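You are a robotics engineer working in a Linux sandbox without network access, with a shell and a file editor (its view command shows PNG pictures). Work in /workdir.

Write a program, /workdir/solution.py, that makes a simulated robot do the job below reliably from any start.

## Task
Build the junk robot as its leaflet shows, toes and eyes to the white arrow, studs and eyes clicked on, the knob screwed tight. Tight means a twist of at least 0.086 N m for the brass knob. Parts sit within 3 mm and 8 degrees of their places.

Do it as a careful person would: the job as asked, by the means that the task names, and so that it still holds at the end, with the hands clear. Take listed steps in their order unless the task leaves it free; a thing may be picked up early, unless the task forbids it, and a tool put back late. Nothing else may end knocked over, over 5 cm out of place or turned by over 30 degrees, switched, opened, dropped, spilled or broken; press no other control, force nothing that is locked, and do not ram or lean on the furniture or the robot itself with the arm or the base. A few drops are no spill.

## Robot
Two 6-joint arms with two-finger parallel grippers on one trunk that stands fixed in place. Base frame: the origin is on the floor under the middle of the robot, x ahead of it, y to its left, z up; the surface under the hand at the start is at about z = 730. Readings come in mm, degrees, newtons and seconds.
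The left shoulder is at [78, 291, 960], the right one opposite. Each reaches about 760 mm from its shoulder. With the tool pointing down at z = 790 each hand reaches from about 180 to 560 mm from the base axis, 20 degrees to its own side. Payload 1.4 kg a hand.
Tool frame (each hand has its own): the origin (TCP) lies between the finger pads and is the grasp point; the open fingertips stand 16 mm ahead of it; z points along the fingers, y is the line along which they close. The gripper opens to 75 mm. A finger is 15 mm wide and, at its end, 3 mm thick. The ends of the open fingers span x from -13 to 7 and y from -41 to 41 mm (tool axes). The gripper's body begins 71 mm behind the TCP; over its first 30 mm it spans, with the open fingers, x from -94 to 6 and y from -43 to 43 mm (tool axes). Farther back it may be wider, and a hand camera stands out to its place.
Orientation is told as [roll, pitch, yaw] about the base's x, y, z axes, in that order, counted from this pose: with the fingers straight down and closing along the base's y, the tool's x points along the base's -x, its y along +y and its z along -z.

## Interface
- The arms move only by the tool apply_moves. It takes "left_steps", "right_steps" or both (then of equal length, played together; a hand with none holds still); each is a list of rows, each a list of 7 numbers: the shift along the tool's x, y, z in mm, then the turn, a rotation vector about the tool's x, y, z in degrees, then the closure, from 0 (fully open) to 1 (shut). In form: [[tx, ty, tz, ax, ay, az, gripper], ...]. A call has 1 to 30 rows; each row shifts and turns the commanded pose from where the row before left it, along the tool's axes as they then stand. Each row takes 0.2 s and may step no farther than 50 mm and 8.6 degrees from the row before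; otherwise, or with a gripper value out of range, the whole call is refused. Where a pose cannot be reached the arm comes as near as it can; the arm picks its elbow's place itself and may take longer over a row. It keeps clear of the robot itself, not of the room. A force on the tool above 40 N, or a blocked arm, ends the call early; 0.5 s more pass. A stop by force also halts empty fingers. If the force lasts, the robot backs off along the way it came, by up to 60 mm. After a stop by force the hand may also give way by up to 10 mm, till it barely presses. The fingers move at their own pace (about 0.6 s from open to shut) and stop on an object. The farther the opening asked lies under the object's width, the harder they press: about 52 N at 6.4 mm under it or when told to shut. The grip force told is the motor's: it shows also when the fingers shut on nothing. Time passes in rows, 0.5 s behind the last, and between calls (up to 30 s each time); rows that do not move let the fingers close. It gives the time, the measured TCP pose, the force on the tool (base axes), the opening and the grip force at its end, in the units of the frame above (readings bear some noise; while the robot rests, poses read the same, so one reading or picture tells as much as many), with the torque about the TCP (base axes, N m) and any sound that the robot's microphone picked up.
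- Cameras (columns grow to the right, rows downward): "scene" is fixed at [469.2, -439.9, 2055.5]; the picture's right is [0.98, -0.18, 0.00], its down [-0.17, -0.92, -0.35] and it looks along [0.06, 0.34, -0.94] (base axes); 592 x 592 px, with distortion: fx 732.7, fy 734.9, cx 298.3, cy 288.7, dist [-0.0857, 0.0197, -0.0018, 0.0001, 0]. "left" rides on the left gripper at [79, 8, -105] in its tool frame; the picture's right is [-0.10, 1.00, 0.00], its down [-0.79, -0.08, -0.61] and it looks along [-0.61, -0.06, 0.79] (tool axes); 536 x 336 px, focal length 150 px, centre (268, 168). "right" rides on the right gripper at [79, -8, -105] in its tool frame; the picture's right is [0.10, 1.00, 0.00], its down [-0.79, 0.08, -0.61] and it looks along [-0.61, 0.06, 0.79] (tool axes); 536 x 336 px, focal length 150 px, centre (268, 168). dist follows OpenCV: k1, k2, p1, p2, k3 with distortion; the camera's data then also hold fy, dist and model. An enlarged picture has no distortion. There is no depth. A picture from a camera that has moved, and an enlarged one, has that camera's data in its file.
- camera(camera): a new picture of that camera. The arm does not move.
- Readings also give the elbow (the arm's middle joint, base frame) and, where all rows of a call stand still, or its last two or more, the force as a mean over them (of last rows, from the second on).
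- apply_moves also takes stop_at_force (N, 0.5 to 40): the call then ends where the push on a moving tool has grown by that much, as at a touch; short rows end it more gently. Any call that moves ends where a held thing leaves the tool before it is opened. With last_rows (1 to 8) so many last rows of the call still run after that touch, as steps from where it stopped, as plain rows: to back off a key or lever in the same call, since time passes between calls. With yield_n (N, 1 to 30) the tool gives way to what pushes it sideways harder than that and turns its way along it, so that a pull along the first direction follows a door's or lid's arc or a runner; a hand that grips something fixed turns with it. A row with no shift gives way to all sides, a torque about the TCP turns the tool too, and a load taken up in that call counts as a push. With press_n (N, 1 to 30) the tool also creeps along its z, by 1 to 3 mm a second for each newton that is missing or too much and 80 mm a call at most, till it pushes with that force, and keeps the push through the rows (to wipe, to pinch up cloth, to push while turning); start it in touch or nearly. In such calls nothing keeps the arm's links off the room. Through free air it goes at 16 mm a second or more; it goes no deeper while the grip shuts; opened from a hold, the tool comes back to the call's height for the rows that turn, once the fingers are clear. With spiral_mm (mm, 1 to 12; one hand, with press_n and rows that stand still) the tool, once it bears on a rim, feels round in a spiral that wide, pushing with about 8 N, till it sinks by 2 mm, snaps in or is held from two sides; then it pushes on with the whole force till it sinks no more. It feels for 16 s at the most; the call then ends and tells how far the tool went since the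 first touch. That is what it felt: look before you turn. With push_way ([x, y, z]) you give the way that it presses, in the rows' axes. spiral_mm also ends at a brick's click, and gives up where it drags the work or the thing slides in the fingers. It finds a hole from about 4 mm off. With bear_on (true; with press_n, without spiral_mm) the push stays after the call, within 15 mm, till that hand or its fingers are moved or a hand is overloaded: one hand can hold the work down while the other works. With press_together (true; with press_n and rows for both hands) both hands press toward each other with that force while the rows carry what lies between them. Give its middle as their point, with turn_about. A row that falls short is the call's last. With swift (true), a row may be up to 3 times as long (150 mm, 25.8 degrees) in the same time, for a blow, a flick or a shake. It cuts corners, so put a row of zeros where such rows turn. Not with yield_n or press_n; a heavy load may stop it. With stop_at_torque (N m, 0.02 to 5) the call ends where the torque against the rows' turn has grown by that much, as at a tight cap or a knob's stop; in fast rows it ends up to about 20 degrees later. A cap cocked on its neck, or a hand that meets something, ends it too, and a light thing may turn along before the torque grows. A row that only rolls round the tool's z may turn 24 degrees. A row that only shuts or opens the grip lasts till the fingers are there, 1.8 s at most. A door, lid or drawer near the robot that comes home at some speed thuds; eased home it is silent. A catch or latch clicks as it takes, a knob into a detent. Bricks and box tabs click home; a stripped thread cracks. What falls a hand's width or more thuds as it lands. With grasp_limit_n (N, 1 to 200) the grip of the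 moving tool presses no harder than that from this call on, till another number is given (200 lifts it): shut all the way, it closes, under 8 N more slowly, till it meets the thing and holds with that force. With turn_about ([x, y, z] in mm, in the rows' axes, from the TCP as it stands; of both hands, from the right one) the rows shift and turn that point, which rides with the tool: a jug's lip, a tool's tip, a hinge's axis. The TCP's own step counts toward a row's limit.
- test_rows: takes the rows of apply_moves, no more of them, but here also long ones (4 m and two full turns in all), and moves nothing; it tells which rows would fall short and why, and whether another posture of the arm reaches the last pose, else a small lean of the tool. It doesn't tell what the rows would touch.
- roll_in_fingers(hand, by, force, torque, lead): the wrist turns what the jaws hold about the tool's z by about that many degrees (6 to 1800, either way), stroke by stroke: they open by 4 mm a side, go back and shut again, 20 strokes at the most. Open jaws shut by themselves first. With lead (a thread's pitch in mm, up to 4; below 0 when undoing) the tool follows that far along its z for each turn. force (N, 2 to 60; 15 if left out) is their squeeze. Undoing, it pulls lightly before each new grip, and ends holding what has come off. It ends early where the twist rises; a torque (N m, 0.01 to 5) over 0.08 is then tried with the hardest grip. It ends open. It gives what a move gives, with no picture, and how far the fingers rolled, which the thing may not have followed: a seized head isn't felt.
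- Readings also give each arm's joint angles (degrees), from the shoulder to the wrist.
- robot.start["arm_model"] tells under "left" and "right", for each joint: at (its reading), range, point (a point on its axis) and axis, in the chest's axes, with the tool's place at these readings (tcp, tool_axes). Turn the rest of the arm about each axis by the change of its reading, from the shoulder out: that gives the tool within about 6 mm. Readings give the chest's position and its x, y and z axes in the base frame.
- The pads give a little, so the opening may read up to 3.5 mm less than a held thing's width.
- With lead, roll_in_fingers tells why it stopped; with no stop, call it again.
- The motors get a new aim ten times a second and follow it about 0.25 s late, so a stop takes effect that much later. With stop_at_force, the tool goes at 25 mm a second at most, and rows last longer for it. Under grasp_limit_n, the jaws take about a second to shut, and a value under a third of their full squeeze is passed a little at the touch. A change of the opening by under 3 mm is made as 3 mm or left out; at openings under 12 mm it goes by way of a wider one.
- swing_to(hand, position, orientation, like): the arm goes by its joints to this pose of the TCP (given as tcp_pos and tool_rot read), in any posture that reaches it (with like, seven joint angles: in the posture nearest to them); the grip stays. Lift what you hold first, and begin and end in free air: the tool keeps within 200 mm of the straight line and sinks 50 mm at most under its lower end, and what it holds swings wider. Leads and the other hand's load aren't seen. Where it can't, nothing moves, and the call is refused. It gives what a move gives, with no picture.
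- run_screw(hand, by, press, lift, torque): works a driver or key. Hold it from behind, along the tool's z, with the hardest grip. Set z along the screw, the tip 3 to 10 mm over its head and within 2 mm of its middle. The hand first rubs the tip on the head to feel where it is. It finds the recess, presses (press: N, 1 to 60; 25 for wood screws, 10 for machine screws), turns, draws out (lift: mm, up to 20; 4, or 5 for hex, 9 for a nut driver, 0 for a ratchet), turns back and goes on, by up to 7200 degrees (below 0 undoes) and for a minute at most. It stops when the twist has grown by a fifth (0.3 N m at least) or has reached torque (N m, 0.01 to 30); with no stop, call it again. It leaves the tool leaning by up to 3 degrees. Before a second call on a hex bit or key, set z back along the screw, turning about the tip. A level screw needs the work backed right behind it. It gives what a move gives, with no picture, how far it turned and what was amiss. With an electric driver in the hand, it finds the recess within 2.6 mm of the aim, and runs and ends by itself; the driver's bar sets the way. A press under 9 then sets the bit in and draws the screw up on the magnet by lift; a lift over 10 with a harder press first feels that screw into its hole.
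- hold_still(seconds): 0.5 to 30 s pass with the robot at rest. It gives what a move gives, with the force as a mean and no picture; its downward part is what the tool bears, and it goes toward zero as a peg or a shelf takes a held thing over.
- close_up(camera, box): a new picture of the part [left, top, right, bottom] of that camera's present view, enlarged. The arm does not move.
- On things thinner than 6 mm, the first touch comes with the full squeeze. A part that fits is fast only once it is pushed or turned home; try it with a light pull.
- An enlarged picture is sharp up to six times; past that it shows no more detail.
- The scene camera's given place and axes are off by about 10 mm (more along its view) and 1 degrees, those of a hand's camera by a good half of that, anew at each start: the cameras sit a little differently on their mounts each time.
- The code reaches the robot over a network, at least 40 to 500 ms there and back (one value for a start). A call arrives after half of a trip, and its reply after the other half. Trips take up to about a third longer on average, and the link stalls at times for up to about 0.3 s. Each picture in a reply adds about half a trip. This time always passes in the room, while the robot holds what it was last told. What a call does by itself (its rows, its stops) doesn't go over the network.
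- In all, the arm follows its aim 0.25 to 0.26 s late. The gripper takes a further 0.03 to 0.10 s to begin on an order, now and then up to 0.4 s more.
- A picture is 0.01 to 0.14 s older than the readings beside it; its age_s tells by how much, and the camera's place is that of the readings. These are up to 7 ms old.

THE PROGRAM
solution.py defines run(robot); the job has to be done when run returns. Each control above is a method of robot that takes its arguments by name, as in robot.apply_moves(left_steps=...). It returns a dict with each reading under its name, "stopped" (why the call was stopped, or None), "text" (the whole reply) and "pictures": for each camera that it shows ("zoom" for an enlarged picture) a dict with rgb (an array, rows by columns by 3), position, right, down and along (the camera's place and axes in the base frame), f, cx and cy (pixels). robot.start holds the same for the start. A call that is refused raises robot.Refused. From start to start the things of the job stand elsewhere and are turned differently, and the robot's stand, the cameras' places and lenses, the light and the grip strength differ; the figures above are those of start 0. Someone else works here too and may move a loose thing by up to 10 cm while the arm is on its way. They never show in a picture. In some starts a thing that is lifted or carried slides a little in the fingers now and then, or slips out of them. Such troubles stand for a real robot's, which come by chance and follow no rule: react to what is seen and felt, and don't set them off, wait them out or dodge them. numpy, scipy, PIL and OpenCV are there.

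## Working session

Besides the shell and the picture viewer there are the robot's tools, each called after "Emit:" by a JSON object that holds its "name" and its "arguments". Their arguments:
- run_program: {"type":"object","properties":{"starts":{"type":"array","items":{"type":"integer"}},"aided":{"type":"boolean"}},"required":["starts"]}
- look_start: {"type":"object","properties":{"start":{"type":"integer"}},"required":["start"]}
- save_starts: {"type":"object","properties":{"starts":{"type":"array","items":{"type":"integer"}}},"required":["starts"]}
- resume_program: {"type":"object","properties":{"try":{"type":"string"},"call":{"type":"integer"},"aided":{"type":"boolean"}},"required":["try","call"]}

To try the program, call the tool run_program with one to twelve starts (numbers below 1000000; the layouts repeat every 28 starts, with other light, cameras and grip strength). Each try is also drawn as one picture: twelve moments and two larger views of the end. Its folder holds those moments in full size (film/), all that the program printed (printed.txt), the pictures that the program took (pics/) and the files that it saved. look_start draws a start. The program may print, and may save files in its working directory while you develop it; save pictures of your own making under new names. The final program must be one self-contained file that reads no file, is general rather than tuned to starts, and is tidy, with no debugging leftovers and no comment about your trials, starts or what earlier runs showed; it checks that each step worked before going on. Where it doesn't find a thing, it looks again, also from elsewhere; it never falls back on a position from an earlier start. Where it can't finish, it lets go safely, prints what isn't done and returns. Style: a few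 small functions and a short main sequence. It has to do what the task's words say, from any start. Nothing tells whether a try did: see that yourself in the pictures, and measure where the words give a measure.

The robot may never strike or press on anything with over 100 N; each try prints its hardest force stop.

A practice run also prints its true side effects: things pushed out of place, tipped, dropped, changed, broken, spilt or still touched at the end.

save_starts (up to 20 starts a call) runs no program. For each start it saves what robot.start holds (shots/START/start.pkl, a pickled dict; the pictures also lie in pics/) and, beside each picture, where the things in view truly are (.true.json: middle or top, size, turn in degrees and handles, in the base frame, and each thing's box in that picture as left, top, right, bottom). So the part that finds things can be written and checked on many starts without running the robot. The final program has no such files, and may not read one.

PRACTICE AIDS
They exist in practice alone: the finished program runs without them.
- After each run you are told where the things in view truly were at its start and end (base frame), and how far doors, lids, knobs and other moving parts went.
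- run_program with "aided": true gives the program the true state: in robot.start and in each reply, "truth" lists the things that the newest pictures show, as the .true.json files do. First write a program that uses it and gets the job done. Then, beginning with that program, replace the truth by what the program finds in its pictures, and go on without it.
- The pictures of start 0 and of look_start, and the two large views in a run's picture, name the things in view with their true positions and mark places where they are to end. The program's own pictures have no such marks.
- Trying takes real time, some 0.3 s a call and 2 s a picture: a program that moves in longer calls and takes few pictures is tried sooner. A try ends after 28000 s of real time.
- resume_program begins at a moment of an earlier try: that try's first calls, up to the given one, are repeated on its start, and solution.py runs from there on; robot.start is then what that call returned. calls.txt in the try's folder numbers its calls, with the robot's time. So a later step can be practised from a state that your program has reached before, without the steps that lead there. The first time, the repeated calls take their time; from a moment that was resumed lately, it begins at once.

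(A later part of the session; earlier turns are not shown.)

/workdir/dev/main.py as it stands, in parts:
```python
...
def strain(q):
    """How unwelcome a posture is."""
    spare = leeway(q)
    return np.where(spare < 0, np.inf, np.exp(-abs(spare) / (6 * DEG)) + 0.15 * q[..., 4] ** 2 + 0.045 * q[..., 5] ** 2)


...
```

```bash
cd /workdir/dev/src; cat 9b_skill.py
```

```text
# ---------------------------------------------------------------- handling parts

def locate_hand(cell, arm, point):
    """Correct an arm's pose on the board and the things that its camera sees around a point."""
    view, marks = arm.camera.view(point, 130), [cell.board] + cell.resting()
    fit([view], marks, {arm.camera: spread(1.2, 0.3)}, cell.screens(), (8, 4, 3))
    arm.believe_camera()
    snap("hand", cell, [view], marks)
    notice_changes(cell, view)


def look_at(cell, point, radius, part=None, earlier=()):
    """A picture of a place by the hand that sees it best, from another side than an earlier one. Its camera is a copy."""
    across = point - earlier[0].camera.T[:3, 3] if earlier else part.T[:3, 2] if part and part.carrier else None
    screens = cell.resting(part) + [cell.board]
    choices = [(*viewpoint(cell, arm, point, across, screens + other.bodies(), other.whole()), arm)
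               for arm, other in (cell.arms, cell.arms[::-1])]
    _, q, arm = max(choices, key=lambda c: c[0])
    if q is None:
        raise Blocked("a part lies where no hand can look at it")
    travel(cell, arm, q)
    locate_hand(cell, arm, point)
    view = arm.camera.view(point, radius)
    view.camera = copy(view.camera)
    return view


def identify(cell, views, guess):
    """The score and the posed kind of part that best explain what two pictures show where a guess lies."""
    def refined(body):
        second = copy(views[1])
        second.camera = copy(second.camera)
        for doubt, reaches in ((1, (30, 10, 5)), (0.5, (8, 4, 3))):
            free = {body: doubt * spread(2, 120 / body.shape.radius), second.camera: doubt * spread(0.7, 0.1)}
            score = fit([views[0], second], [body], free, screens, reaches)[0]
        return score * (0.6 + 0.4 * colour_match([views[0], second], body, screens)), body

    screens = cell.resting() + [cell.board]
    alike = [k for k in dict.fromkeys(p.shape for p in cell.parts if not p.carrier) if 0.6 < k.radius / guess.shape.radius < 1.6]
    rivals = [body for _, body in proposals(cell, views[0], alike, screens) if overlap(body, guess)]
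    trials = [refined(body) for body in rivals + [copy(guess)]]
    for attempt in range(50):
        trials.sort(key=lambda t: -t[0])
        if trials[0][0] > 0.7 - 0.006 * attempt:
            break
        body = copy(trials[RANDOM.integers(min(3, len(trials)))][1])
        flip = [0 * X, X, Y, Z][attempt % 4] * np.pi
        body.T = body.T @ about(body.shape.centre, flip) @ about(body.shape.centre, RANDOM.normal(0, 0.25, 3))
        trials.append(refined(body))
    log("  tried", attempt, [(b.shape.name[-4:], round(float(s), 2), int(angle(b.T[:3, 2], Z) / DEG)) for s, b in trials[:12:2]])
    return max(trials, key=lambda t: t[0])


def examine(cell, part):
    """Look at a part from two sides to settle how it lies, and whether it is what it was taken for."""
    guess, views = Body(part.shape, part.T), []
    for _ in range(2):
        part.T = guess.T
        views.append(look_at(cell, guess.centre, 1.3 * part.shape.radius + 14, part, views))
    part.T = None
    score, body = identify(cell, views, guess)
    log("examined", part.shape.name, score, body.centre, body.centre - guess.centre)
    snap("exam", cell, views, [body])
    if score < 0.36 or body.shape is not part.shape:
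        cell.phantoms.append(guess)
    if score >= 0.36:
        body.T = right_way_round(views, body, cell.resting())
        part = min((p for p in [part, *cell.parts] if p.shape is body.shape and not p.carrier), key=lambda p: (p.T is not None, p.sure))
        part.T, part.sure = levelled(cell, body), True


def levelled(cell, body):
    """A body's pose, laid flat on the ground if it is nearly so."""
    up = body.T[:3, 2] * np.sign(body.T[2, 2])
    T = about(body.centre, np.cross(up, Z)) @ body.T
    points = apply(T, body.shape.corners)
    drop = (ground(cell, points) - points[:, 2]).max()
    return shift(Z * drop) @ T if angle(up, Z) < 3.5 * DEG and abs(drop) < 4 else body.T


def look_round(cell, wanted):
    """Bring what is known of the loose parts up to date, searching with the hands while a wanted kind is missing."""
    park(cell)
    view, cell.phantoms = survey(cell), []
    notice_changes(cell, view)
    spots = [[x, y, 0] for y in (-110, 70, -200) for x in (-240, -80, 80, 240)]
    for spot in apply(cell.board.T, spots + RANDOM.uniform(-30, 30, (12, 3)) * [1, 1, 0]):
        for _ in range(4):
            recognise(cell, view)
            for part in cell.loose():
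                if part.T is not None and not part.sure:
                    with suppress(Blocked):
                        examine(cell, part)
        cell.changed = False
        if not any(p.T is None and p.shape in wanted for p in cell.parts):
            return
        view = look_at(cell, spot, 110)


def measure(cell, arm, part, doubt):
    """Correct a resting part's pose, and the hand's own, on the hand's picture of it."""
    if part.T is None:
        raise Trouble(f"the {part.shape.name} has been moved")
    before, turn, bodies = part.T, doubt * min(50 / part.shape.radius, 2), [part]
    free = {part: flat(doubt, turn) if abs(part.T[2, 2]) > 0.9999 else spread(doubt, turn), arm.camera: spread(0.5, 0.15)}
    if part.carrier:
        free = {part: spread_in(part.T, [0.1, 0.1, 0.7], [0.1, 0.1, 0.01 if part.shape.plain else turn]),
                arm.camera: spread(1.2, 0.3)}
    if part.rides(cell.stand):
        bodies += cell.built(part)
    view = arm.camera.view(part.centre + 40 * Z * (part is cell.stand), part.shape.radius + 10 + 15 * (len(bodies) > 1))
    score = fit([view], bodies, free, cell.screens(), (int(doubt * min(14, 500 / part.shape.radius)) + 4, 6, 3))[0]
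    arm.believe_camera()
    log("  sees", score, colour_match([view], part, cell.screens()), twist(before, part.T) / spread(1, 1))
    snap("see", cell, [view], bodies)
    if score < 0.33:
        part.T, part.sure = before, False
        raise Trouble(f"the {part.shape.name} does not lie as expected")


def reach_for(cell, grip, part):
    """Bring the open fingers round a part."""
    arm = grip.arm
    spare = next((s for s in (24, 18) if room(cell, grip, part.T, None, s + 4) > 1), 12)
    arm.opening = arm.gap = min(grip.width + spare, 75)
    travel(cell, arm, arm.solve(shift(Z * 25) @ part.T @ grip.local))
    locate_hand(cell, arm, part.centre)
    for height, doubt in ((7, 2.0), (0, 0.7)):
        measure(cell, arm, part, doubt)
        arm.go(shift(Z * height) @ part.T @ grip.local, 10, free=height > 0)
    arm.trim(part.T @ grip.local, [Z * 12], Z, 1.2, 0.9)


def pick(cell, grip, part):
    """Take hold of a part."""
    arm = grip.arm
    reach_for(cell, grip, part)
    arm.grip(0, grasp_limit_n=FIRM)
    log("  gap", arm.gap, grip.width, arm.force)
    if abs(arm.gap - grip.width) > 4.5:
        raise Trouble(f"the {part.shape.name} is not between the fingers")
    arm.held, arm.clicks = part, 0
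    part.attach(arm.camera)
    part.T = shift(-arm.T[:3, 1] * (arm.hold @ grip.local)[1, 3]) @ part.T


def check_hold(cell, arm):
    """Measure how the part sits in the fingers."""
    part, before, trials = arm.held, arm.hold, []
    view, start = arm.camera.view(part.centre, part.shape.radius + 10), part.T
    for doubt in (1, 2, 2, 3, 3):
        part.T = start
        score = fit([view], [part], {part: slipping(arm, doubt)}, cell.screens(), (20 * doubt, 8 * doubt, 6, 3))[0]
        trials.append((score, part.T))
        if score > 0.5:
            break
    score, part.T = max(trials, key=lambda t: t[0])
    log("  hold", len(trials), score, twist(before, arm.hold) / spread(1, 1))
    snap("hold", cell, [view], [part])
    if score < 0.25:
        part.T = start
        raise Trouble(f"the {part.shape.name} has slipped")


def slipping(arm, doubt):
    """The spread of a held part's pose: between the pads it slides and swings more easily than across them."""
    return spread_in(arm.T, [1.5, 0.7, 1.5], np.array([2, 3, 2]) * min(1, 40 / arm.held.shape.radius)) * doubt ** 2


def lift(cell, grip, part):
    log("take", part.shape.name, grip.arm.side, "lean", angle(grip.local[:3, 2], -Z) / DEG * np.sign(-grip.local[2, 0]), part.centre)
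    pick(cell, grip, part)
    grip.arm.go(shift(Z * 25) @ grip.arm.T, 12)
    check_hold(cell, grip.arm)
    grip.local = inv(grip.arm.hold)


def let_go(cell, arm, carrier=None):
    """Open the fingers as far as there is room."""
    part, gap = arm.held, arm.gap
    part.attach(carrier)
    arm.held = None
    if part is cell.stand:
        part.T = pose(rot(Z * heading(part.T[:, 0])), [*part.T[:2, 3], cell.board.T[2, 3]])
    arm.grip(next((gap + s for s in (18, 12) if clearance(fingers(arm.T, gap + s + 3), cell.resting(part)) > 0), gap + 8))


def withdraw(cell, arm):
    """Draw a hand back into the open."""
    way = escape(arm, arm.q, cell.fixed + cell.resting() + cell.other(arm).whole())[1:]
    if way:
        arm.glide(way, 10)


def lay_down(cell, arm, T):
    part = arm.held
    travel(cell, arm, arm.solve(shift(Z * 18) @ T @ inv(arm.hold)))
    locate_hand(cell, arm, part.centre)
    with suppress(Trouble):
        check_hold(cell, arm)
    arm.go(shift(-Z) @ T @ inv(arm.hold), 7, free=False)
    log("  laid", twist(T, part.T) / spread(1, 1), arm.force)
    let_go(cell, arm)
    part.T, part.regrips = shift((part.centre - apply(T, part.shape.centre)) * [1, 1, 0]) @ T, part.regrips + 1
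    withdraw(cell, arm)
    measure(cell, arm, part, 2.0)


def drag(cell, part, arm, start, pull):
    """Draw a part along under a fingertip, then look where it has got to."""
    log("drag", part.shape.name, arm.side, start[:3, 3], pull, arm.solve(start) / DEG)
    arm.opening = arm.gap = 1.0
    travel(cell, arm, arm.solve(shift(Z * 22) @ start))
    before = part.T
    locate_hand(cell, arm, part.centre)
    measure(cell, arm, part, 2.0)
    start = shift(apply(part.T @ inv(before), start[:3, 3]) - start[:3, 3]) @ start
    arm.go(shift(Z * 7) @ start, 8)
    arm.trim(shift(Z * 7) @ start, [Z * 16], Z, 1.5, 6)
    arm.go(shift(Z * -14) @ start, 8, free=False)
    snap("drag", cell, [arm.camera.view(part.centre, 80)], [part])
    arm.glide([arm.solve(shift(step - Z * 14) @ start) for step in np.linspace(0, pull, 6)], 8, False)
    snap("drag", cell, [arm.camera.view(part.centre + pull, 80)], [part])
    arm.go(shift(Z * 45) @ arm.T, 12)
    part.T = None
    look_round(cell, [part.shape])


def move_aside(cell, part):
    """Pick a part up and lay it down in easy reach. Returns whether that can be done."""
    grip, place = way_aside(cell, part, free_grips(cell, part, 12))
    if grip:
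        lift(cell, grip, part)
        lay_down(cell, grip.arm, place)
    return bool(grip)


def bring_near(cell, part):
    """Do one thing that makes a part easier to take: move it, drag it, or clear a neighbour away."""
    if move_aside(cell, part):
        return
    if way := best_drag(cell, part):
        return drag(cell, part, *way)
    neighbours = sorted(cell.loose(), key=lambda p: norm(p.centre - part.centre) - p.shape.radius)
    if not any(move_aside(cell, p) for p in neighbours[:4] if p is not part and p.sure):
        raise Trouble(f"the {part.shape.name} is out of reach")


def gather(cell):
    """Bring near those parts that would be out of reach behind the finished robot."""
    for _ in range(10):
        cell.fixed.append(Body(TOWER, cell.stand.T))
        hidden = [p for p in cell.loose() if p is not cell.tin and p.sure and len(free_grips(cell, p, 2)) < 2]
        cell.fixed.pop()
        if not hidden:
            return
        bring_near(cell, min(hidden, key=lambda p: (not free_grips(cell, p, 1), awkwardness(cell, p, p.T))))


def turn_stand(cell, wanted):
    """Slide the stand round on the spot, by the lid of the tin."""
    stand = cell.stand
    for _ in range(6):
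        if abs(wanted) < 7 * DEG:
            return
        grip, turn = turning_grip(cell, stand, wanted)
        log("turn stand", grip.arm.side, turn / DEG, wanted / DEG)
        pick(cell, grip, stand)
        arm, start = grip.arm, stand.T
        arm.circle(start[:3, 3], turn, 12)
        let_go(cell, arm)
        measure(cell, arm, stand, 2.5)
        withdraw(cell, arm)
        wanted -= turn + wrap(heading(stand.T[:, 0]) - heading(start[:, 0]) - turn)
    raise Trouble("the stand does not turn")
```

```bash
cd /workdir/dev/src; cat 9c_seat.py 9d_job.py
```

```text
# ---------------------------------------------------------------- putting parts on

def look_at_work(cell, arm, seat):
    """Measure, with both hands' cameras, where the held part's hole is from the tip of the peg."""
    part, watcher = arm.held, cell.other(arm)
    views = [a.camera.view(part.T[:3, 3], 55 if part.shape is TIN else 34) for a in (arm, watcher)]
    bodies = [part, seat.host] + cell.built(seat.host)
    if fit(views[:1], [part], {part: slipping(arm, 0.4)}, cell.screens(), (12, 5, 3))[0] < 0.3:
        check_hold(cell, arm)
    swivel = {cell.head: flat(0.01, 8)} if seat.host is cell.head else {}
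    fit(views, bodies, {arm.camera: spread(0.8, 0.25)} | swivel, cell.screens(), (35, 12, 6) if swivel else (20, 6))
    free = {part: spread(0.5, 0.4 if part.shape is TIN else 1), arm.camera: spread(0.5, 0.1), watcher.camera: spread(0.8, 0.1)}
    if seat.host.carrier:
        free[seat.host] = spread([0.3, 0.3, 0.2], [0.4, 0.4, 1])
    scores = fit(views, bodies, free, cell.screens(), (10, 5, 3, 3))
    arm.believe_camera()
    log("  work", scores[:2], apply(inv(seat.at(seat.peg)), part.T[:3, 3]), np.cross(seat.at()[:3, 2], part.T[:3, 2]) / DEG, arm.force)
    snap("work", cell, views, bodies)
    return apply(inv(seat.at(seat.peg)), part.T[:3, 3])


def squared(part, seat, out):
    """The pose on the seat's axis that is nearest to how the part is turned now."""
    T = seat.at(out)
    return T @ pose(rot(Z * heading((inv(T) @ part.T)[:, 0]))) if part.shape.swing else T


def bring(cell, grip, seat):
    """Carry the held part to just off the tip of its peg. Returns how far out it is to be let go."""
    arm, part = grip.arm, grip.arm.held
    cost, turn, release = mountings(cell, grip, part, seat)
    log("  mounting", cost, release)
    if turn is None:
        raise Trouble(f"the {part.shape.name} cannot be seated as it is held")
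    postures = [arm.solve(seat.at(out) @ turn @ grip.local) for out in (seat.peg + 12, release)]
    if turn[2, 2] < 0:
        part.T = part.shape.flipped(part.T, Y)
    tip = seat.at(seat.peg)[:3, 3]
    watch(cell, cell.other(arm), arm, postures, tip)
    travel(cell, arm, postures[0])
    check_hold(cell, arm)
    for a in cell.arms:
        locate_hand(cell, a, tip)
    return release


def line_up(cell, arm, seat):
    """Trim the wrist until a stroke of one joint takes the held part onto the peg: that stroke for a mm, and its length."""
    part = arm.held
    holes = [-19 * X, 19 * X] if part.shape is TIN else [0 * X]
    for n in range(7):
        at, before, axis = look_at_work(cell, arm, seat), arm.q, seat.at()[:3, 2]
        stroke, way = arm.stroke(arm.q, arm.hold[:3, 3], -axis)
        if n < 3 and (norm(at[:2]) > 9 or at[2] > 20 or angle(axis, part.T[:3, 2]) > 2.5 * DEG):
            arm.go(shift(-13 * way) @ squared(part, seat, seat.peg) @ inv(arm.hold), 8)
            continue
        goal = arm.solve(squared(part, seat, seat.peg - 0.5) @ inv(arm.hold)) - stroke * max(at[2], 6)
        arm.trim(arm.tool(goal), apply(arm.hold, holes), way, 0.35 + 0.2 * (n > 0), 4)
        if arm.q is before:
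            break
    return stroke, apply(inv(seat.at(seat.peg)), part.T[:3, 3])[2]


def thread(cell, arm, seat):
    """Start the held part onto its peg."""
    for attempt in range(4):
        stroke, length = line_up(cell, arm, seat)
        for length in (length + 8, 8):
            arm.glide([arm.q + stroke * length], 4, False)
            at = look_at_work(cell, arm, seat)
            if norm(at[:2]) > 1.2 + abs(at[2]) / 5:
                break
            if at[2] < (-1.5 if seat.kind is not KNOB else 0.3):
                return
        arm.glide([arm.q - stroke * (12 - at[2])], 6, False)
    raise Trouble(f"the {seat.kind.name} does not go onto its peg")


def slide(cell, arm, seat, release):
    """Move the held part along its peg until it is about so far out."""
    out = release + (1 if seat.level else 5)
    for beyond in (4, 8, 12):
        if apply(inv(seat.at()), arm.held.T[:3, 3])[2] > out:
            arm.go(squared(arm.held, seat, out - beyond) @ inv(arm.hold), 6, free=False)
            look_at_work(cell, arm, seat)
    if seat.kind in (SHOE, HEAD):
        arm.trim(seat.at() @ inv(arm.hold), apply(arm.hold, [20 * X, -20 * X]), Z, 0.8, 100)


def drive_home(cell, arm, seat, release):
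    """Work the held part down its peg as its kind needs it, and leave it there."""
    try:
        if seat.kind is STUD:
            for force in (24, 34):
                if not arm.clicks:
                    arm.push(-Z * force, arm.hold[:3, 3])
        else:
            slide(cell, arm, seat, release + {EYEBALL: 1.5, KNOB: 2.5}.get(seat.kind, 0))
    finally:
        seat.fast = seat.kind in (STUD, EYEBALL) and arm.clicks > 0
        let_go(cell, arm, seat.host)
    withdraw(cell, arm)


def pinch(cell, seat):
    """Click an eye home by squeezing it and the head between the fingers."""
    head, middle = cell.head, apply(seat.local, -12 * Z)
    grips = [Grip(arm, tool_on(middle, bearing, lean), 49) for arm in cell.arms for bearing in (90, 270) for lean in range(-90, 91, 5)]
    costs = [strain(grip.arm.solve(shift(Z * 25) @ head.T @ grip.local)) for grip in grips]
    costs = [cost + (crowding(cell, grip, head.T, head) if cost < np.inf else 0) for cost, grip in zip(costs, grips)]
    if min(costs) == np.inf:
        raise Trouble("no hand can pinch the eye")
    grip = grips[np.argmin(costs)]
    reach_for(cell, grip, head)
    clicks = grip.arm.clicks
    grip.arm.grip(0, grasp_limit_n=FIRM)
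    log("  pinch", grip.arm.side, min(costs), grip.arm.gap)
    seat.fast = grip.arm.clicks > clicks or abs(grip.arm.gap - 45.3) < 0.6
    grip.arm.grip(66)
    withdraw(cell, grip.arm)


def screw(cell, seat):
    """Run the knob down stroke by stroke, and on until the light grip slips on it."""
    knob, tight = seat.part, 0
    grip, turn = turning_grip(cell, knob, -130 * DEG)
    arm = grip.arm
    reach_for(cell, grip, knob)
    for n in range(int(20 * np.pi / abs(turn))):
        arm.grip(0, grasp_limit_n=LIGHT)
        try:
            arm.circle(knob.T[:3, 3], turn, 32, 3, stop_at_torque=[0.1, 0.1, 0.1, 0.15, 0.2][tight])
        except Trouble as trouble:
            log("  stop", tight, trouble)
        arm.grip(grip.width + 16)
        done = heading((inv(knob.T) @ arm.T @ inv(grip.local))[:, 0])
        arm.glide([arm.solve(knob.T @ pose(rot(Z * t)) @ grip.local) for t in np.linspace(done, 0, 6)[1:]], 38)
        measure(cell, arm, knob, 1.0)
        log("  stroke", n, done / DEG, (inv(seat.at()) @ knob.T)[2, 3])
        tight += (inv(seat.at()) @ knob.T)[2, 3] < 0.9
        seat.fast = tight == 5
        if seat.fast:
            break
        arm.trim(knob.T @ grip.local, [Z * 12], Z, 2, 2.5)
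    withdraw(cell, arm)


def put_on(cell, grip, seat):
    release = bring(cell, grip, seat)
    thread(cell, grip.arm, seat)
    seat.part = grip.arm.held
    drive_home(cell, grip.arm, seat, release)


def misfit(cell, seat):
    """Look at the part on a seat: how far out along the peg it is, and by how much it is turned."""
    part, trials = seat.part, []
    built = cell.built(part)
    for outs in ([0], np.arange(0, seat.peg + 2, 4)):
        middle, views = apply(seat.at(np.mean(outs)), part.shape.centre), []
        for _ in range(2):
            views.append(look_at(cell, middle, part.shape.radius + 18 + max(outs) / 2, part, views))
            fit(views[-1:], built, {views[-1].camera: spread(0.6, 0.15)}, [part], (10, 5, 3))
        for out in outs:
            body = Body(part.shape, squared(part, seat, out) if part.shape.plain else seat.at(out))
            free = {body: spread_in(body.T, [0.3, 0.3, 1.5], [1, 1, 5])} | {view.camera: spread(0.2, 0.03) for view in views}
            score = fit(views, [body] + built, free, reaches=(18, 6, 3))[0]
            trials.append((score * np.sqrt(colour_match(views, body, built)), body.T))
        score, part.T = max(trials, key=lambda t: t[0])
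        off = inv(seat.at()) @ part.T
        log("  seat", score, off[:3, 3], rotvec(off[:3, :3]) / DEG)
        snap("seat", cell, views, [part] + built)
        if score > 0.33:
            return off[2, 3], 0 if part.shape.plain else heading(off[:, 0])
    return seat.lose()


def adjust(cell, seat):
    """Take hold of a part on its peg again and move it home."""
    grips = free_grips(cell, seat.part, 6)
    if not grips:
        raise Trouble(f"the {seat.kind.name} cannot be reached on its peg")
    grip = min(grips, key=lambda g: g[0])[1]
    pick(cell, grip, seat.part)
    drive_home(cell, grip.arm, seat, 0)


def fetch(cell, seat):
    """Get a part for a seat into a hand, so held that it can be put on."""
    for _ in range(8):
        if cell.changed:
            look_round(cell, [seat.kind])
        part, grip, place = next_move(cell, seat)
        if grip is None:
            bring_near(cell, part)
            continue
        lift(cell, grip, part)
        if place is None:
            return grip
        lay_down(cell, grip.arm, place)
    raise Trouble(f"no way to take the {seat.kind.name}")


def prepare(cell, seat):
    """Arrange the work for a seat. The stand is turned for the eyes early, as the head covers the lid that turns it."""
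    if seat.kind is TIN:
        gather(cell)
    elif seat.kind in (COG, LIMB):
        turn_stand(cell, best_turn(cell, seat))
    elif seat.kind is COLLAR:
        turn_stand(cell, best_turn(cell, Seat(EYEBALL, cell.tin, (0, -18, 105), 7, FRONT)))


def mount(cell, seat):
    """Bring a part onto a seat and see to it that it is home."""
    finish = {EYEBALL: pinch, KNOB: screw}.get(seat.kind, adjust)
    if cell.changed:
        look_round(cell, [seat.kind])
    if not seat.part:
        prepare(cell, seat)
        put_on(cell, fetch(cell, seat), seat)
        if finish is not adjust and not seat.fast:
            finish(cell, seat)
    for _ in range(4):
        if seat.fast:
            seat.part.T = squared(seat.part, seat, 0)
            return
        out, turn = misfit(cell, seat)
        if seat.kind not in (STUD, EYEBALL, KNOB) and out < 1.6 and abs(turn) < 4.5 * DEG:
            return
        finish(cell, seat)
    raise Trouble(f"the {seat.kind.name} is not home")


def set_down(cell, arm):
    """Lay the held part on the board: as it should lie or, failing that, as it is held."""
    holds = [(0, Grip(arm, inv(arm.hold), arm.gap))]
    for rests in (None, [DOWN @ arm.hold[:3, :3]]):
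        grip, place = way_aside(cell, arm.held, holds, rests)
        if grip:
            return lay_down(cell, arm, place)
    raise Trouble(f"no free place for the {arm.held.shape.name}")


def free_hands(cell):
    """Let go safely of whatever the hands still hold."""
    for arm in cell.arms:
        if arm.opening == 0:
            arm.grip(0)
            if arm.held and arm.gap < 2:
                arm.held.carrier = arm.held.local = arm.held = None
            if arm.held is cell.stand:
                let_go(cell, arm)
            elif arm.held:
                set_down(cell, arm)
            else:
                arm.grip(arm.gap + 14)


def leaflet(cell):
    """The seats, in the leaflet's order."""
    stand, tin, head = cell.stand, cell.tin, cell.head
    return [*[Seat(kind, stand, (x, 0, z), 98.2 - z) for kind, z in ((SHOE, 16), (REEL, 28), (CHINA, 60)) for x in (-19, 19)],
            Seat(TIN, stand, (0, 0, 74), 24.2),
            *[Seat(STUD, tin, (x, 0, 70), 7) for x in (-29, 29)],
            Seat(COG, tin, (0, -22, 42), 15, FRONT),
            *[Seat(LIMB, tin, (37 * s, 0, 49), 20, rot(Z * s * np.pi / 2) @ FRONT) for s in (-1, 1)],
            Seat(COLLAR, tin, (0, 0, 70), 94.4), Seat(HEAD, tin, (0, 0, 82), 82.4),
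            *[Seat(EYEBALL, head, (x, -18, 23), 7, FRONT) for x in (12.5, -12.5)],
            *[Seat(kind, tin, (0, 0, z), 164.4 - z) for kind, z in ((DOME, 118), (BLUE, 140), (KNOB, 154))]]


def get_ready(cell):
    """Find the board, learn how the cameras and the arms are off, and find the parts."""
    find_board(cell)
    for arm in cell.arms:
        arm.resync()
        measure_mount(arm)
    persist(cell, park)
    align_scene(cell)
    for arm in cell.arms:
        persist(cell, calibrate, arm)
    persist(cell, look_round, [part.shape for part in cell.parts])


def persist(cell, step, *arguments):
    """Try a step until it has worked."""
    for _ in range(8):
        try:
            free_hands(cell)
            return step(cell, *arguments)
        except Trouble as trouble:
            print(f"Trying again: {trouble}")
            cell.changed = True
    raise Trouble("too many mishaps")


def run(robot):
    cell = Cell(robot)
    seats = leaflet(cell)
    steps = seats + [seat for seat in seats if seat.kind in (COG, LIMB, HEAD)]
    try:
        get_ready(cell)
        while steps:
            persist(cell, mount, steps[0])
            steps.pop(0)
        print("The junk robot is built.")
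    except Trouble as trouble:
        print(f"Giving up ({trouble}). Not done:", ", ".join(seat.kind.name for seat in seats if seat in steps))
    with suppress(Trouble):
        persist(cell, park)
```

```bash
cd /workdir; cat dev/ed.py dev/build.sh dev/t_plan.py dev/plans.sh dev/smoke.py; grep -h "SOUND" runs/029_start*/log.txt | sed 's/#[0-9]* //; s/[0-9.]\+/N/g' | sort | uniq -c | sort -rn | head -12; grep -n "cell.fixed" dev/src/*.py | cut -c1-60; grep -c "strain(" dev/src/*.py
```

```text
import glob,re
def rep(old,new,count=1):
    hits=[f for f in sorted(glob.glob('/workdir/dev/src/*.py')) if old in open(f).read()]
    assert len(hits)==1,(old,hits)
    s=open(hits[0]).read();assert count==0 or s.count(old)==count,(old,s.count(old));open(hits[0],'w').write(s.replace(old,new))
def func(name,new,cls=False):
    """replace a top-level def/class (or a method) by new text"""
    ind='    ' if cls else ''
    pat=re.compile(r'^'+ind+r'(def|class) '+name+r'\b.*?(?=^(?:'+(r'    \S|' if cls else '')+r'\S)|\Z)',re.S|re.M)
    hits=[f for f in sorted(glob.glob('/workdir/dev/src/*.py')) if pat.search(open(f).read())]
    assert len(hits)==1,(name,hits)
    s=open(hits[0]).read();assert len(pat.findall(s))==1,name
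    open(hits[0],'w').write(pat.sub(lambda m:(new.strip('\n')+('\n\n' if cls else '\n\n\n')) if new else '',s))
#!/bin/bash
cd /workdir/dev; python3 - <<'P'
import glob
open('main.py','w').write('\n\n\n'.join(open(f).read().strip('\n') for f in sorted(glob.glob('src/*.py')))+'\n')
P
python3 lint.py main.py | grep -v " in top"
from lab import *
class Fake:
    def __init__(s,k): s.start=pickle.load(open(f'../shots/{k}/start.pkl','rb'))
LOG=[];main.log=lambda *a:LOG.append(a)
def world(k):
  cell=Cell(Fake(k));find_board(cell);v=View(cell.scene.data,cell.scene);v.pixels=cell.scene.pixels;find_easel(cell,v)
  for t in json.load(open(glob.glob(f'../shots/{k}/**/*scene*.true.json',recursive=True)[0]))['things']:
    p=next(p for p in cell.parts if p.T is None and p.shape.name==t['name'].replace(' cotton',''));R=rot(Z*t['yaw']*DEG);c=np.array(t['centre'])
    if p.shape is not HEAD:
        l=apply(inv(cell.board.T),c);n=(abs(l[:2])-[250,165]).argmax();R=rot(np.cross(Z,cell.board.T[:3,n]*np.sign(l[n]))*t['tilt']*DEG)@R
    p.T=pose(R,c-R@p.shape.centre);settle(cell,p,c+Z*1000)
  for p in cell.parts:
    while p.T is None:
        T=cell.board.T@shift(RANDOM.uniform([-235,-150,0],[235,150,0]))
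        if clearance([Body(p.shape,T)],cell.resting())>14 and T[0,3]>195: p.T=T
  for p in cell.parts: p.sure=True
  return cell

def plan(cell,first=0):
  st=cell.stand;t0=time.process_time()
  def turn(cell,w):
    while abs(w)>.05:
        g,t=turning_grip(cell,st,w);st.T=st.T@pose(rot(Z*t));w-=t;print(f'<{g.arm.side[0]}{t/DEG:.0f}>',end='')
  def drag(cell,part,arm,T,pull):
    part.T=shift(.85*pull)@part.T;settle(cell,part,part.centre+Z*1000);print(f'({part.shape.name[-3:]} {arm.side[0]}{norm(pull):.0f})',end='')
  def lift(cell,g,part):
    g.arm.p=part;print(f'[{"" if part.shape is s.kind else part.shape.name[-3:]+" "}{g.arm.side[0]}{angle(g.local[:3,2],-Z)/DEG*np.sign(-g.local[2,0]):.0f}{"" if g.width==part.shape.grips[0][1] else "w%d"%g.width}]',end='')
  def lay_down(cell,arm,T): arm.p.T=T;arm.p.regrips+=1
  main.turn_stand,main.drag,main.lift,main.lay_down=turn,drag,lift,lay_down
  for s in leaflet(cell)[first:]:
    print(s.kind.name.split()[-1],end='')
    try:
      prepare(cell,s);part=fetch(cell,s).arm.p
      if LOG[-1][1]>1.5: print('%.1f'%LOG[-1][1],end='')
    except Trouble as e: print('FAIL',e,end='');part=cell.loose(s.kind)[0];Pk(open(f'/workdir/tmp/fail{k}.pkl','wb')).dump((0,(cell,s)))
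    part.T=s.at();part.attach(s.host);print(end=' ',flush=True)
  print('cpu %.0f'%(time.process_time()-t0))
if __name__=='__main__':
 for k in eval(sys.argv[1]):
  print('start',k,end=': ');plan(world(k))
cd /workdir/dev; timeout 570 python3 t_plan.py "$1" > ../tmp/p1.txt 2>&1 &
timeout 570 python3 t_plan.py "$2" > ../tmp/p2.txt 2>&1; wait; cat ../tmp/p1.txt ../tmp/p2.txt | sed -E 's/(reel|bead|stud|dome|knob)\[[lr]-?[0-9]+\] //g'
"""kinematic fake robot that shows the believed world: catches python errors"""
from t_plan import *
import lab
RGB={n:tuple(float(x) for x in np.clip(np.exp(np.array([c[0],0,c[1]])-(c[0]+c[1])/3+np.clip((c[3]+c[4])/2,-1.5,1))*140-12,0,255)) for n,c in COLOURS.items()}
class Sim:
    Refused=KeyError
    def __init__(s,k):
        s.cell=world(k);s.start=Fake(k).start;s.q={a.side:a.q for a in s.cell.arms};s.c=dict(s.q);s.gap=dict(left=75,right=75);s.last={}
    def reply(s,**k):
        r=dict(heard="snap"*int(min(s.gap.values())<17),stopped=None,text='',clock=0,**k)
        for a in s.cell.arms:
            T=frames(s.q[a.side])[-1];r.update({a.side+'_tcp_pos':T[:3,3]+a.shoulder,a.side+'_tool_rot':Rotation.from_matrix(T[:3,:3]@DOWN).as_euler('xyz',degrees=True),a.side+'_finger_gap':s.gap[a.side],a.side+'_contact_force':[0,0,0],a.side+'_moment':[0,0,0],a.side+'_grasp_force':0})
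        return r
    def swing_to(s,hand,**k): s.c[hand]=s.q[hand];return s.reply()
    def hold_still(s,**k): return s.reply()
    def apply_moves(s,**k):
        for a in s.cell.arms:
            for r in k.get(a.side+'_steps',[]):
                r=np.array(r);assert norm(r[:3])<50 and norm(r[3:6])<8.6 and 0<=r[6]<=1,r
                c=s.c[a.side]=joints(frames(s.c[a.side])[-1]@pose(rot(r[3:6]*DEG),r[:3]));s.q[a.side]=np.clip(s.q[a.side],c-FRICTION,c+FRICTION);g=75*(1-r[6])
                if g<s.gap[a.side] and not a.held:
                    P=np.vstack([apply(inv(a.tool(s.q[a.side]))@p.T,p.shape.skin[:,:3]) for p in s.cell.resting()]);P=P[(abs(P[:,1])<s.gap[a.side]/2)&(P[:,2]<16)&(P[:,2]>-20)&(abs(P[:,0])<7)]
                    g=max(g,np.ptp(P[:,1]) if len(P) else 0)
                if not a.held or g>s.gap[a.side]: s.gap[a.side]=g
        return s.reply()
    def close_up(s,camera,box):
        cam={'scene':s.cell.scene,'left':s.cell.arms[0].camera,'right':s.cell.arms[1].camera}[camera];z=cam.size[0]/(box[2]-box[0]);d=cam.data
        p=dict(rgb=np.full((*cam.size[::-1],3),(80,110,90),np.uint8),f=d['f']*z,cx=(d['cx']-box[0])*z,cy=(d['cy']-box[1])*z);v=View(p,cam)
        s.last.update({q:q.T for q in s.cell.parts if q.T is not None})
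        paint(v,[s.cell.board],p['rgb'],RGB);paint(v,[b for b in s.cell.screens() if b is not s.cell.board]+[Body(q.shape,shift([-30,-20,0])@s.last[q]) for q in s.cell.parts if q.T is None],p['rgb'],RGB|{'any':(170,110,70)})
        return s.reply(pictures={'zoom':p})
_fit=main.fit
def fit(views,bodies,free,*a,**k):
    L=[b.local for b in free];r=_fit(views,bodies,free,*a,**k)
    if sys._getframe(1).f_code.co_name in('proposals','examine'): return r
    for b,l in zip(free,L): b.local=l
    return np.maximum(r,.9)
main.fit=fit
_cm=main.colour_match
main.colour_match=lambda *a:_cm(*a) if sys._getframe(1).f_code.co_name in('credit','examine') else max(_cm(*a),.5)
def fake(k):
    s=Sim(k);os.makedirs('/workdir/tmp/smoke',exist_ok=True);os.chdir('/workdir/tmp/smoke');bot=begin(s);main.snap=lambda*a:0;lab._rec=lambda x:0;main.log=lab._log
    for o in [s.cell.scene,*s.cell.arms,*[a.camera for a in s.cell.arms]]: o.robot=bot
    for a in s.cell.arms: park(s.cell,a)
    return s.cell
if __name__=='__main__':
    cell=fake(int(sys.argv[1]));seats=leaflet(cell);a,b=map(int,sys.argv[2:4])
    for s in seats[:a]: s.part=p=cell.loose(s.kind)[0];p.T=s.at();p.attach(s.host)
    cell.parts[5].sure=False;look_round(cell,[SHOE])
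    for s in seats[a:b]: mount(cell,s)
    import resource;print(resource.getrusage(0).ru_maxrss//1024)
    print('smoke ok')
     67 SOUND left hand out of reach, approached as far as the arm can: row N (row N: the arm would meet the robot's body; short by N mm and N degrees)
     21 SOUND heard: snap
      5 SOUND heard: thud
      4 SOUND right hand out of reach, approached as far as the arm can: row N (row N: the arm can't take that pose from this posture; short by N mm and N degrees)
      4 SOUND left hand out of reach, approached as far as the arm can: row N (row N: the arm can't take that pose from this posture; short by N mm and N degrees)
      2 SOUND left hand out of reach, approached as far as the arm can: row N (row N: joint N at its end (N is at the shoulder); short by N mm and N degrees)
      1 SOUND left hand out of reach, approached as far as the arm can: row N (row N: the arm would meet the other arm; short by N mm and N degrees)
      1 SOUND left hand out of reach, approached as far as the arm can: row N (row N: the arm is stretched; short by N mm and N degrees)
dev/src/7_cell.py:112:    obstacles = cell.fixed + cell.rest
dev/src/7_cell.py:137:    return next((q for q in postures i
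dev/src/7_cell.py:201:        if leeway(q) < 2 * DEG or clea
dev/src/7_cell.py:220:            cell.fixed[0].T = about(ar
dev/src/8_find.py:219:    cell.fixed += [cell.board, cell.ea
dev/src/9a_plan.py:90:    return clearance(bodies, cell.fixe
dev/src/9a_plan.py:253:        return leeway(q := arm.solve(
dev/src/9a_plan.py:276:            if clearance(grip.arm.han
dev/src/9a_plan.py:321:    spots, obstacles = point + 7 * np
dev/src/9b_skill.py:190:    way = escape(arm, arm.q, cell.fi
dev/src/9b_skill.py:252:        cell.fixed.append(Body(TOWER
dev/src/9b_skill.py:254:        cell.fixed.pop()
dev/src/1_geo.py:0
dev/src/2_shape.py:0
dev/src/3_parts.py:0
dev/src/4_vision.py:0
dev/src/6_arm.py:0
dev/src/7_cell.py:0
dev/src/8_find.py:0
dev/src/9a_plan.py:6
dev/src/9b_skill.py:0
dev/src/9c_seat.py:1
dev/src/9d_job.py:0
```

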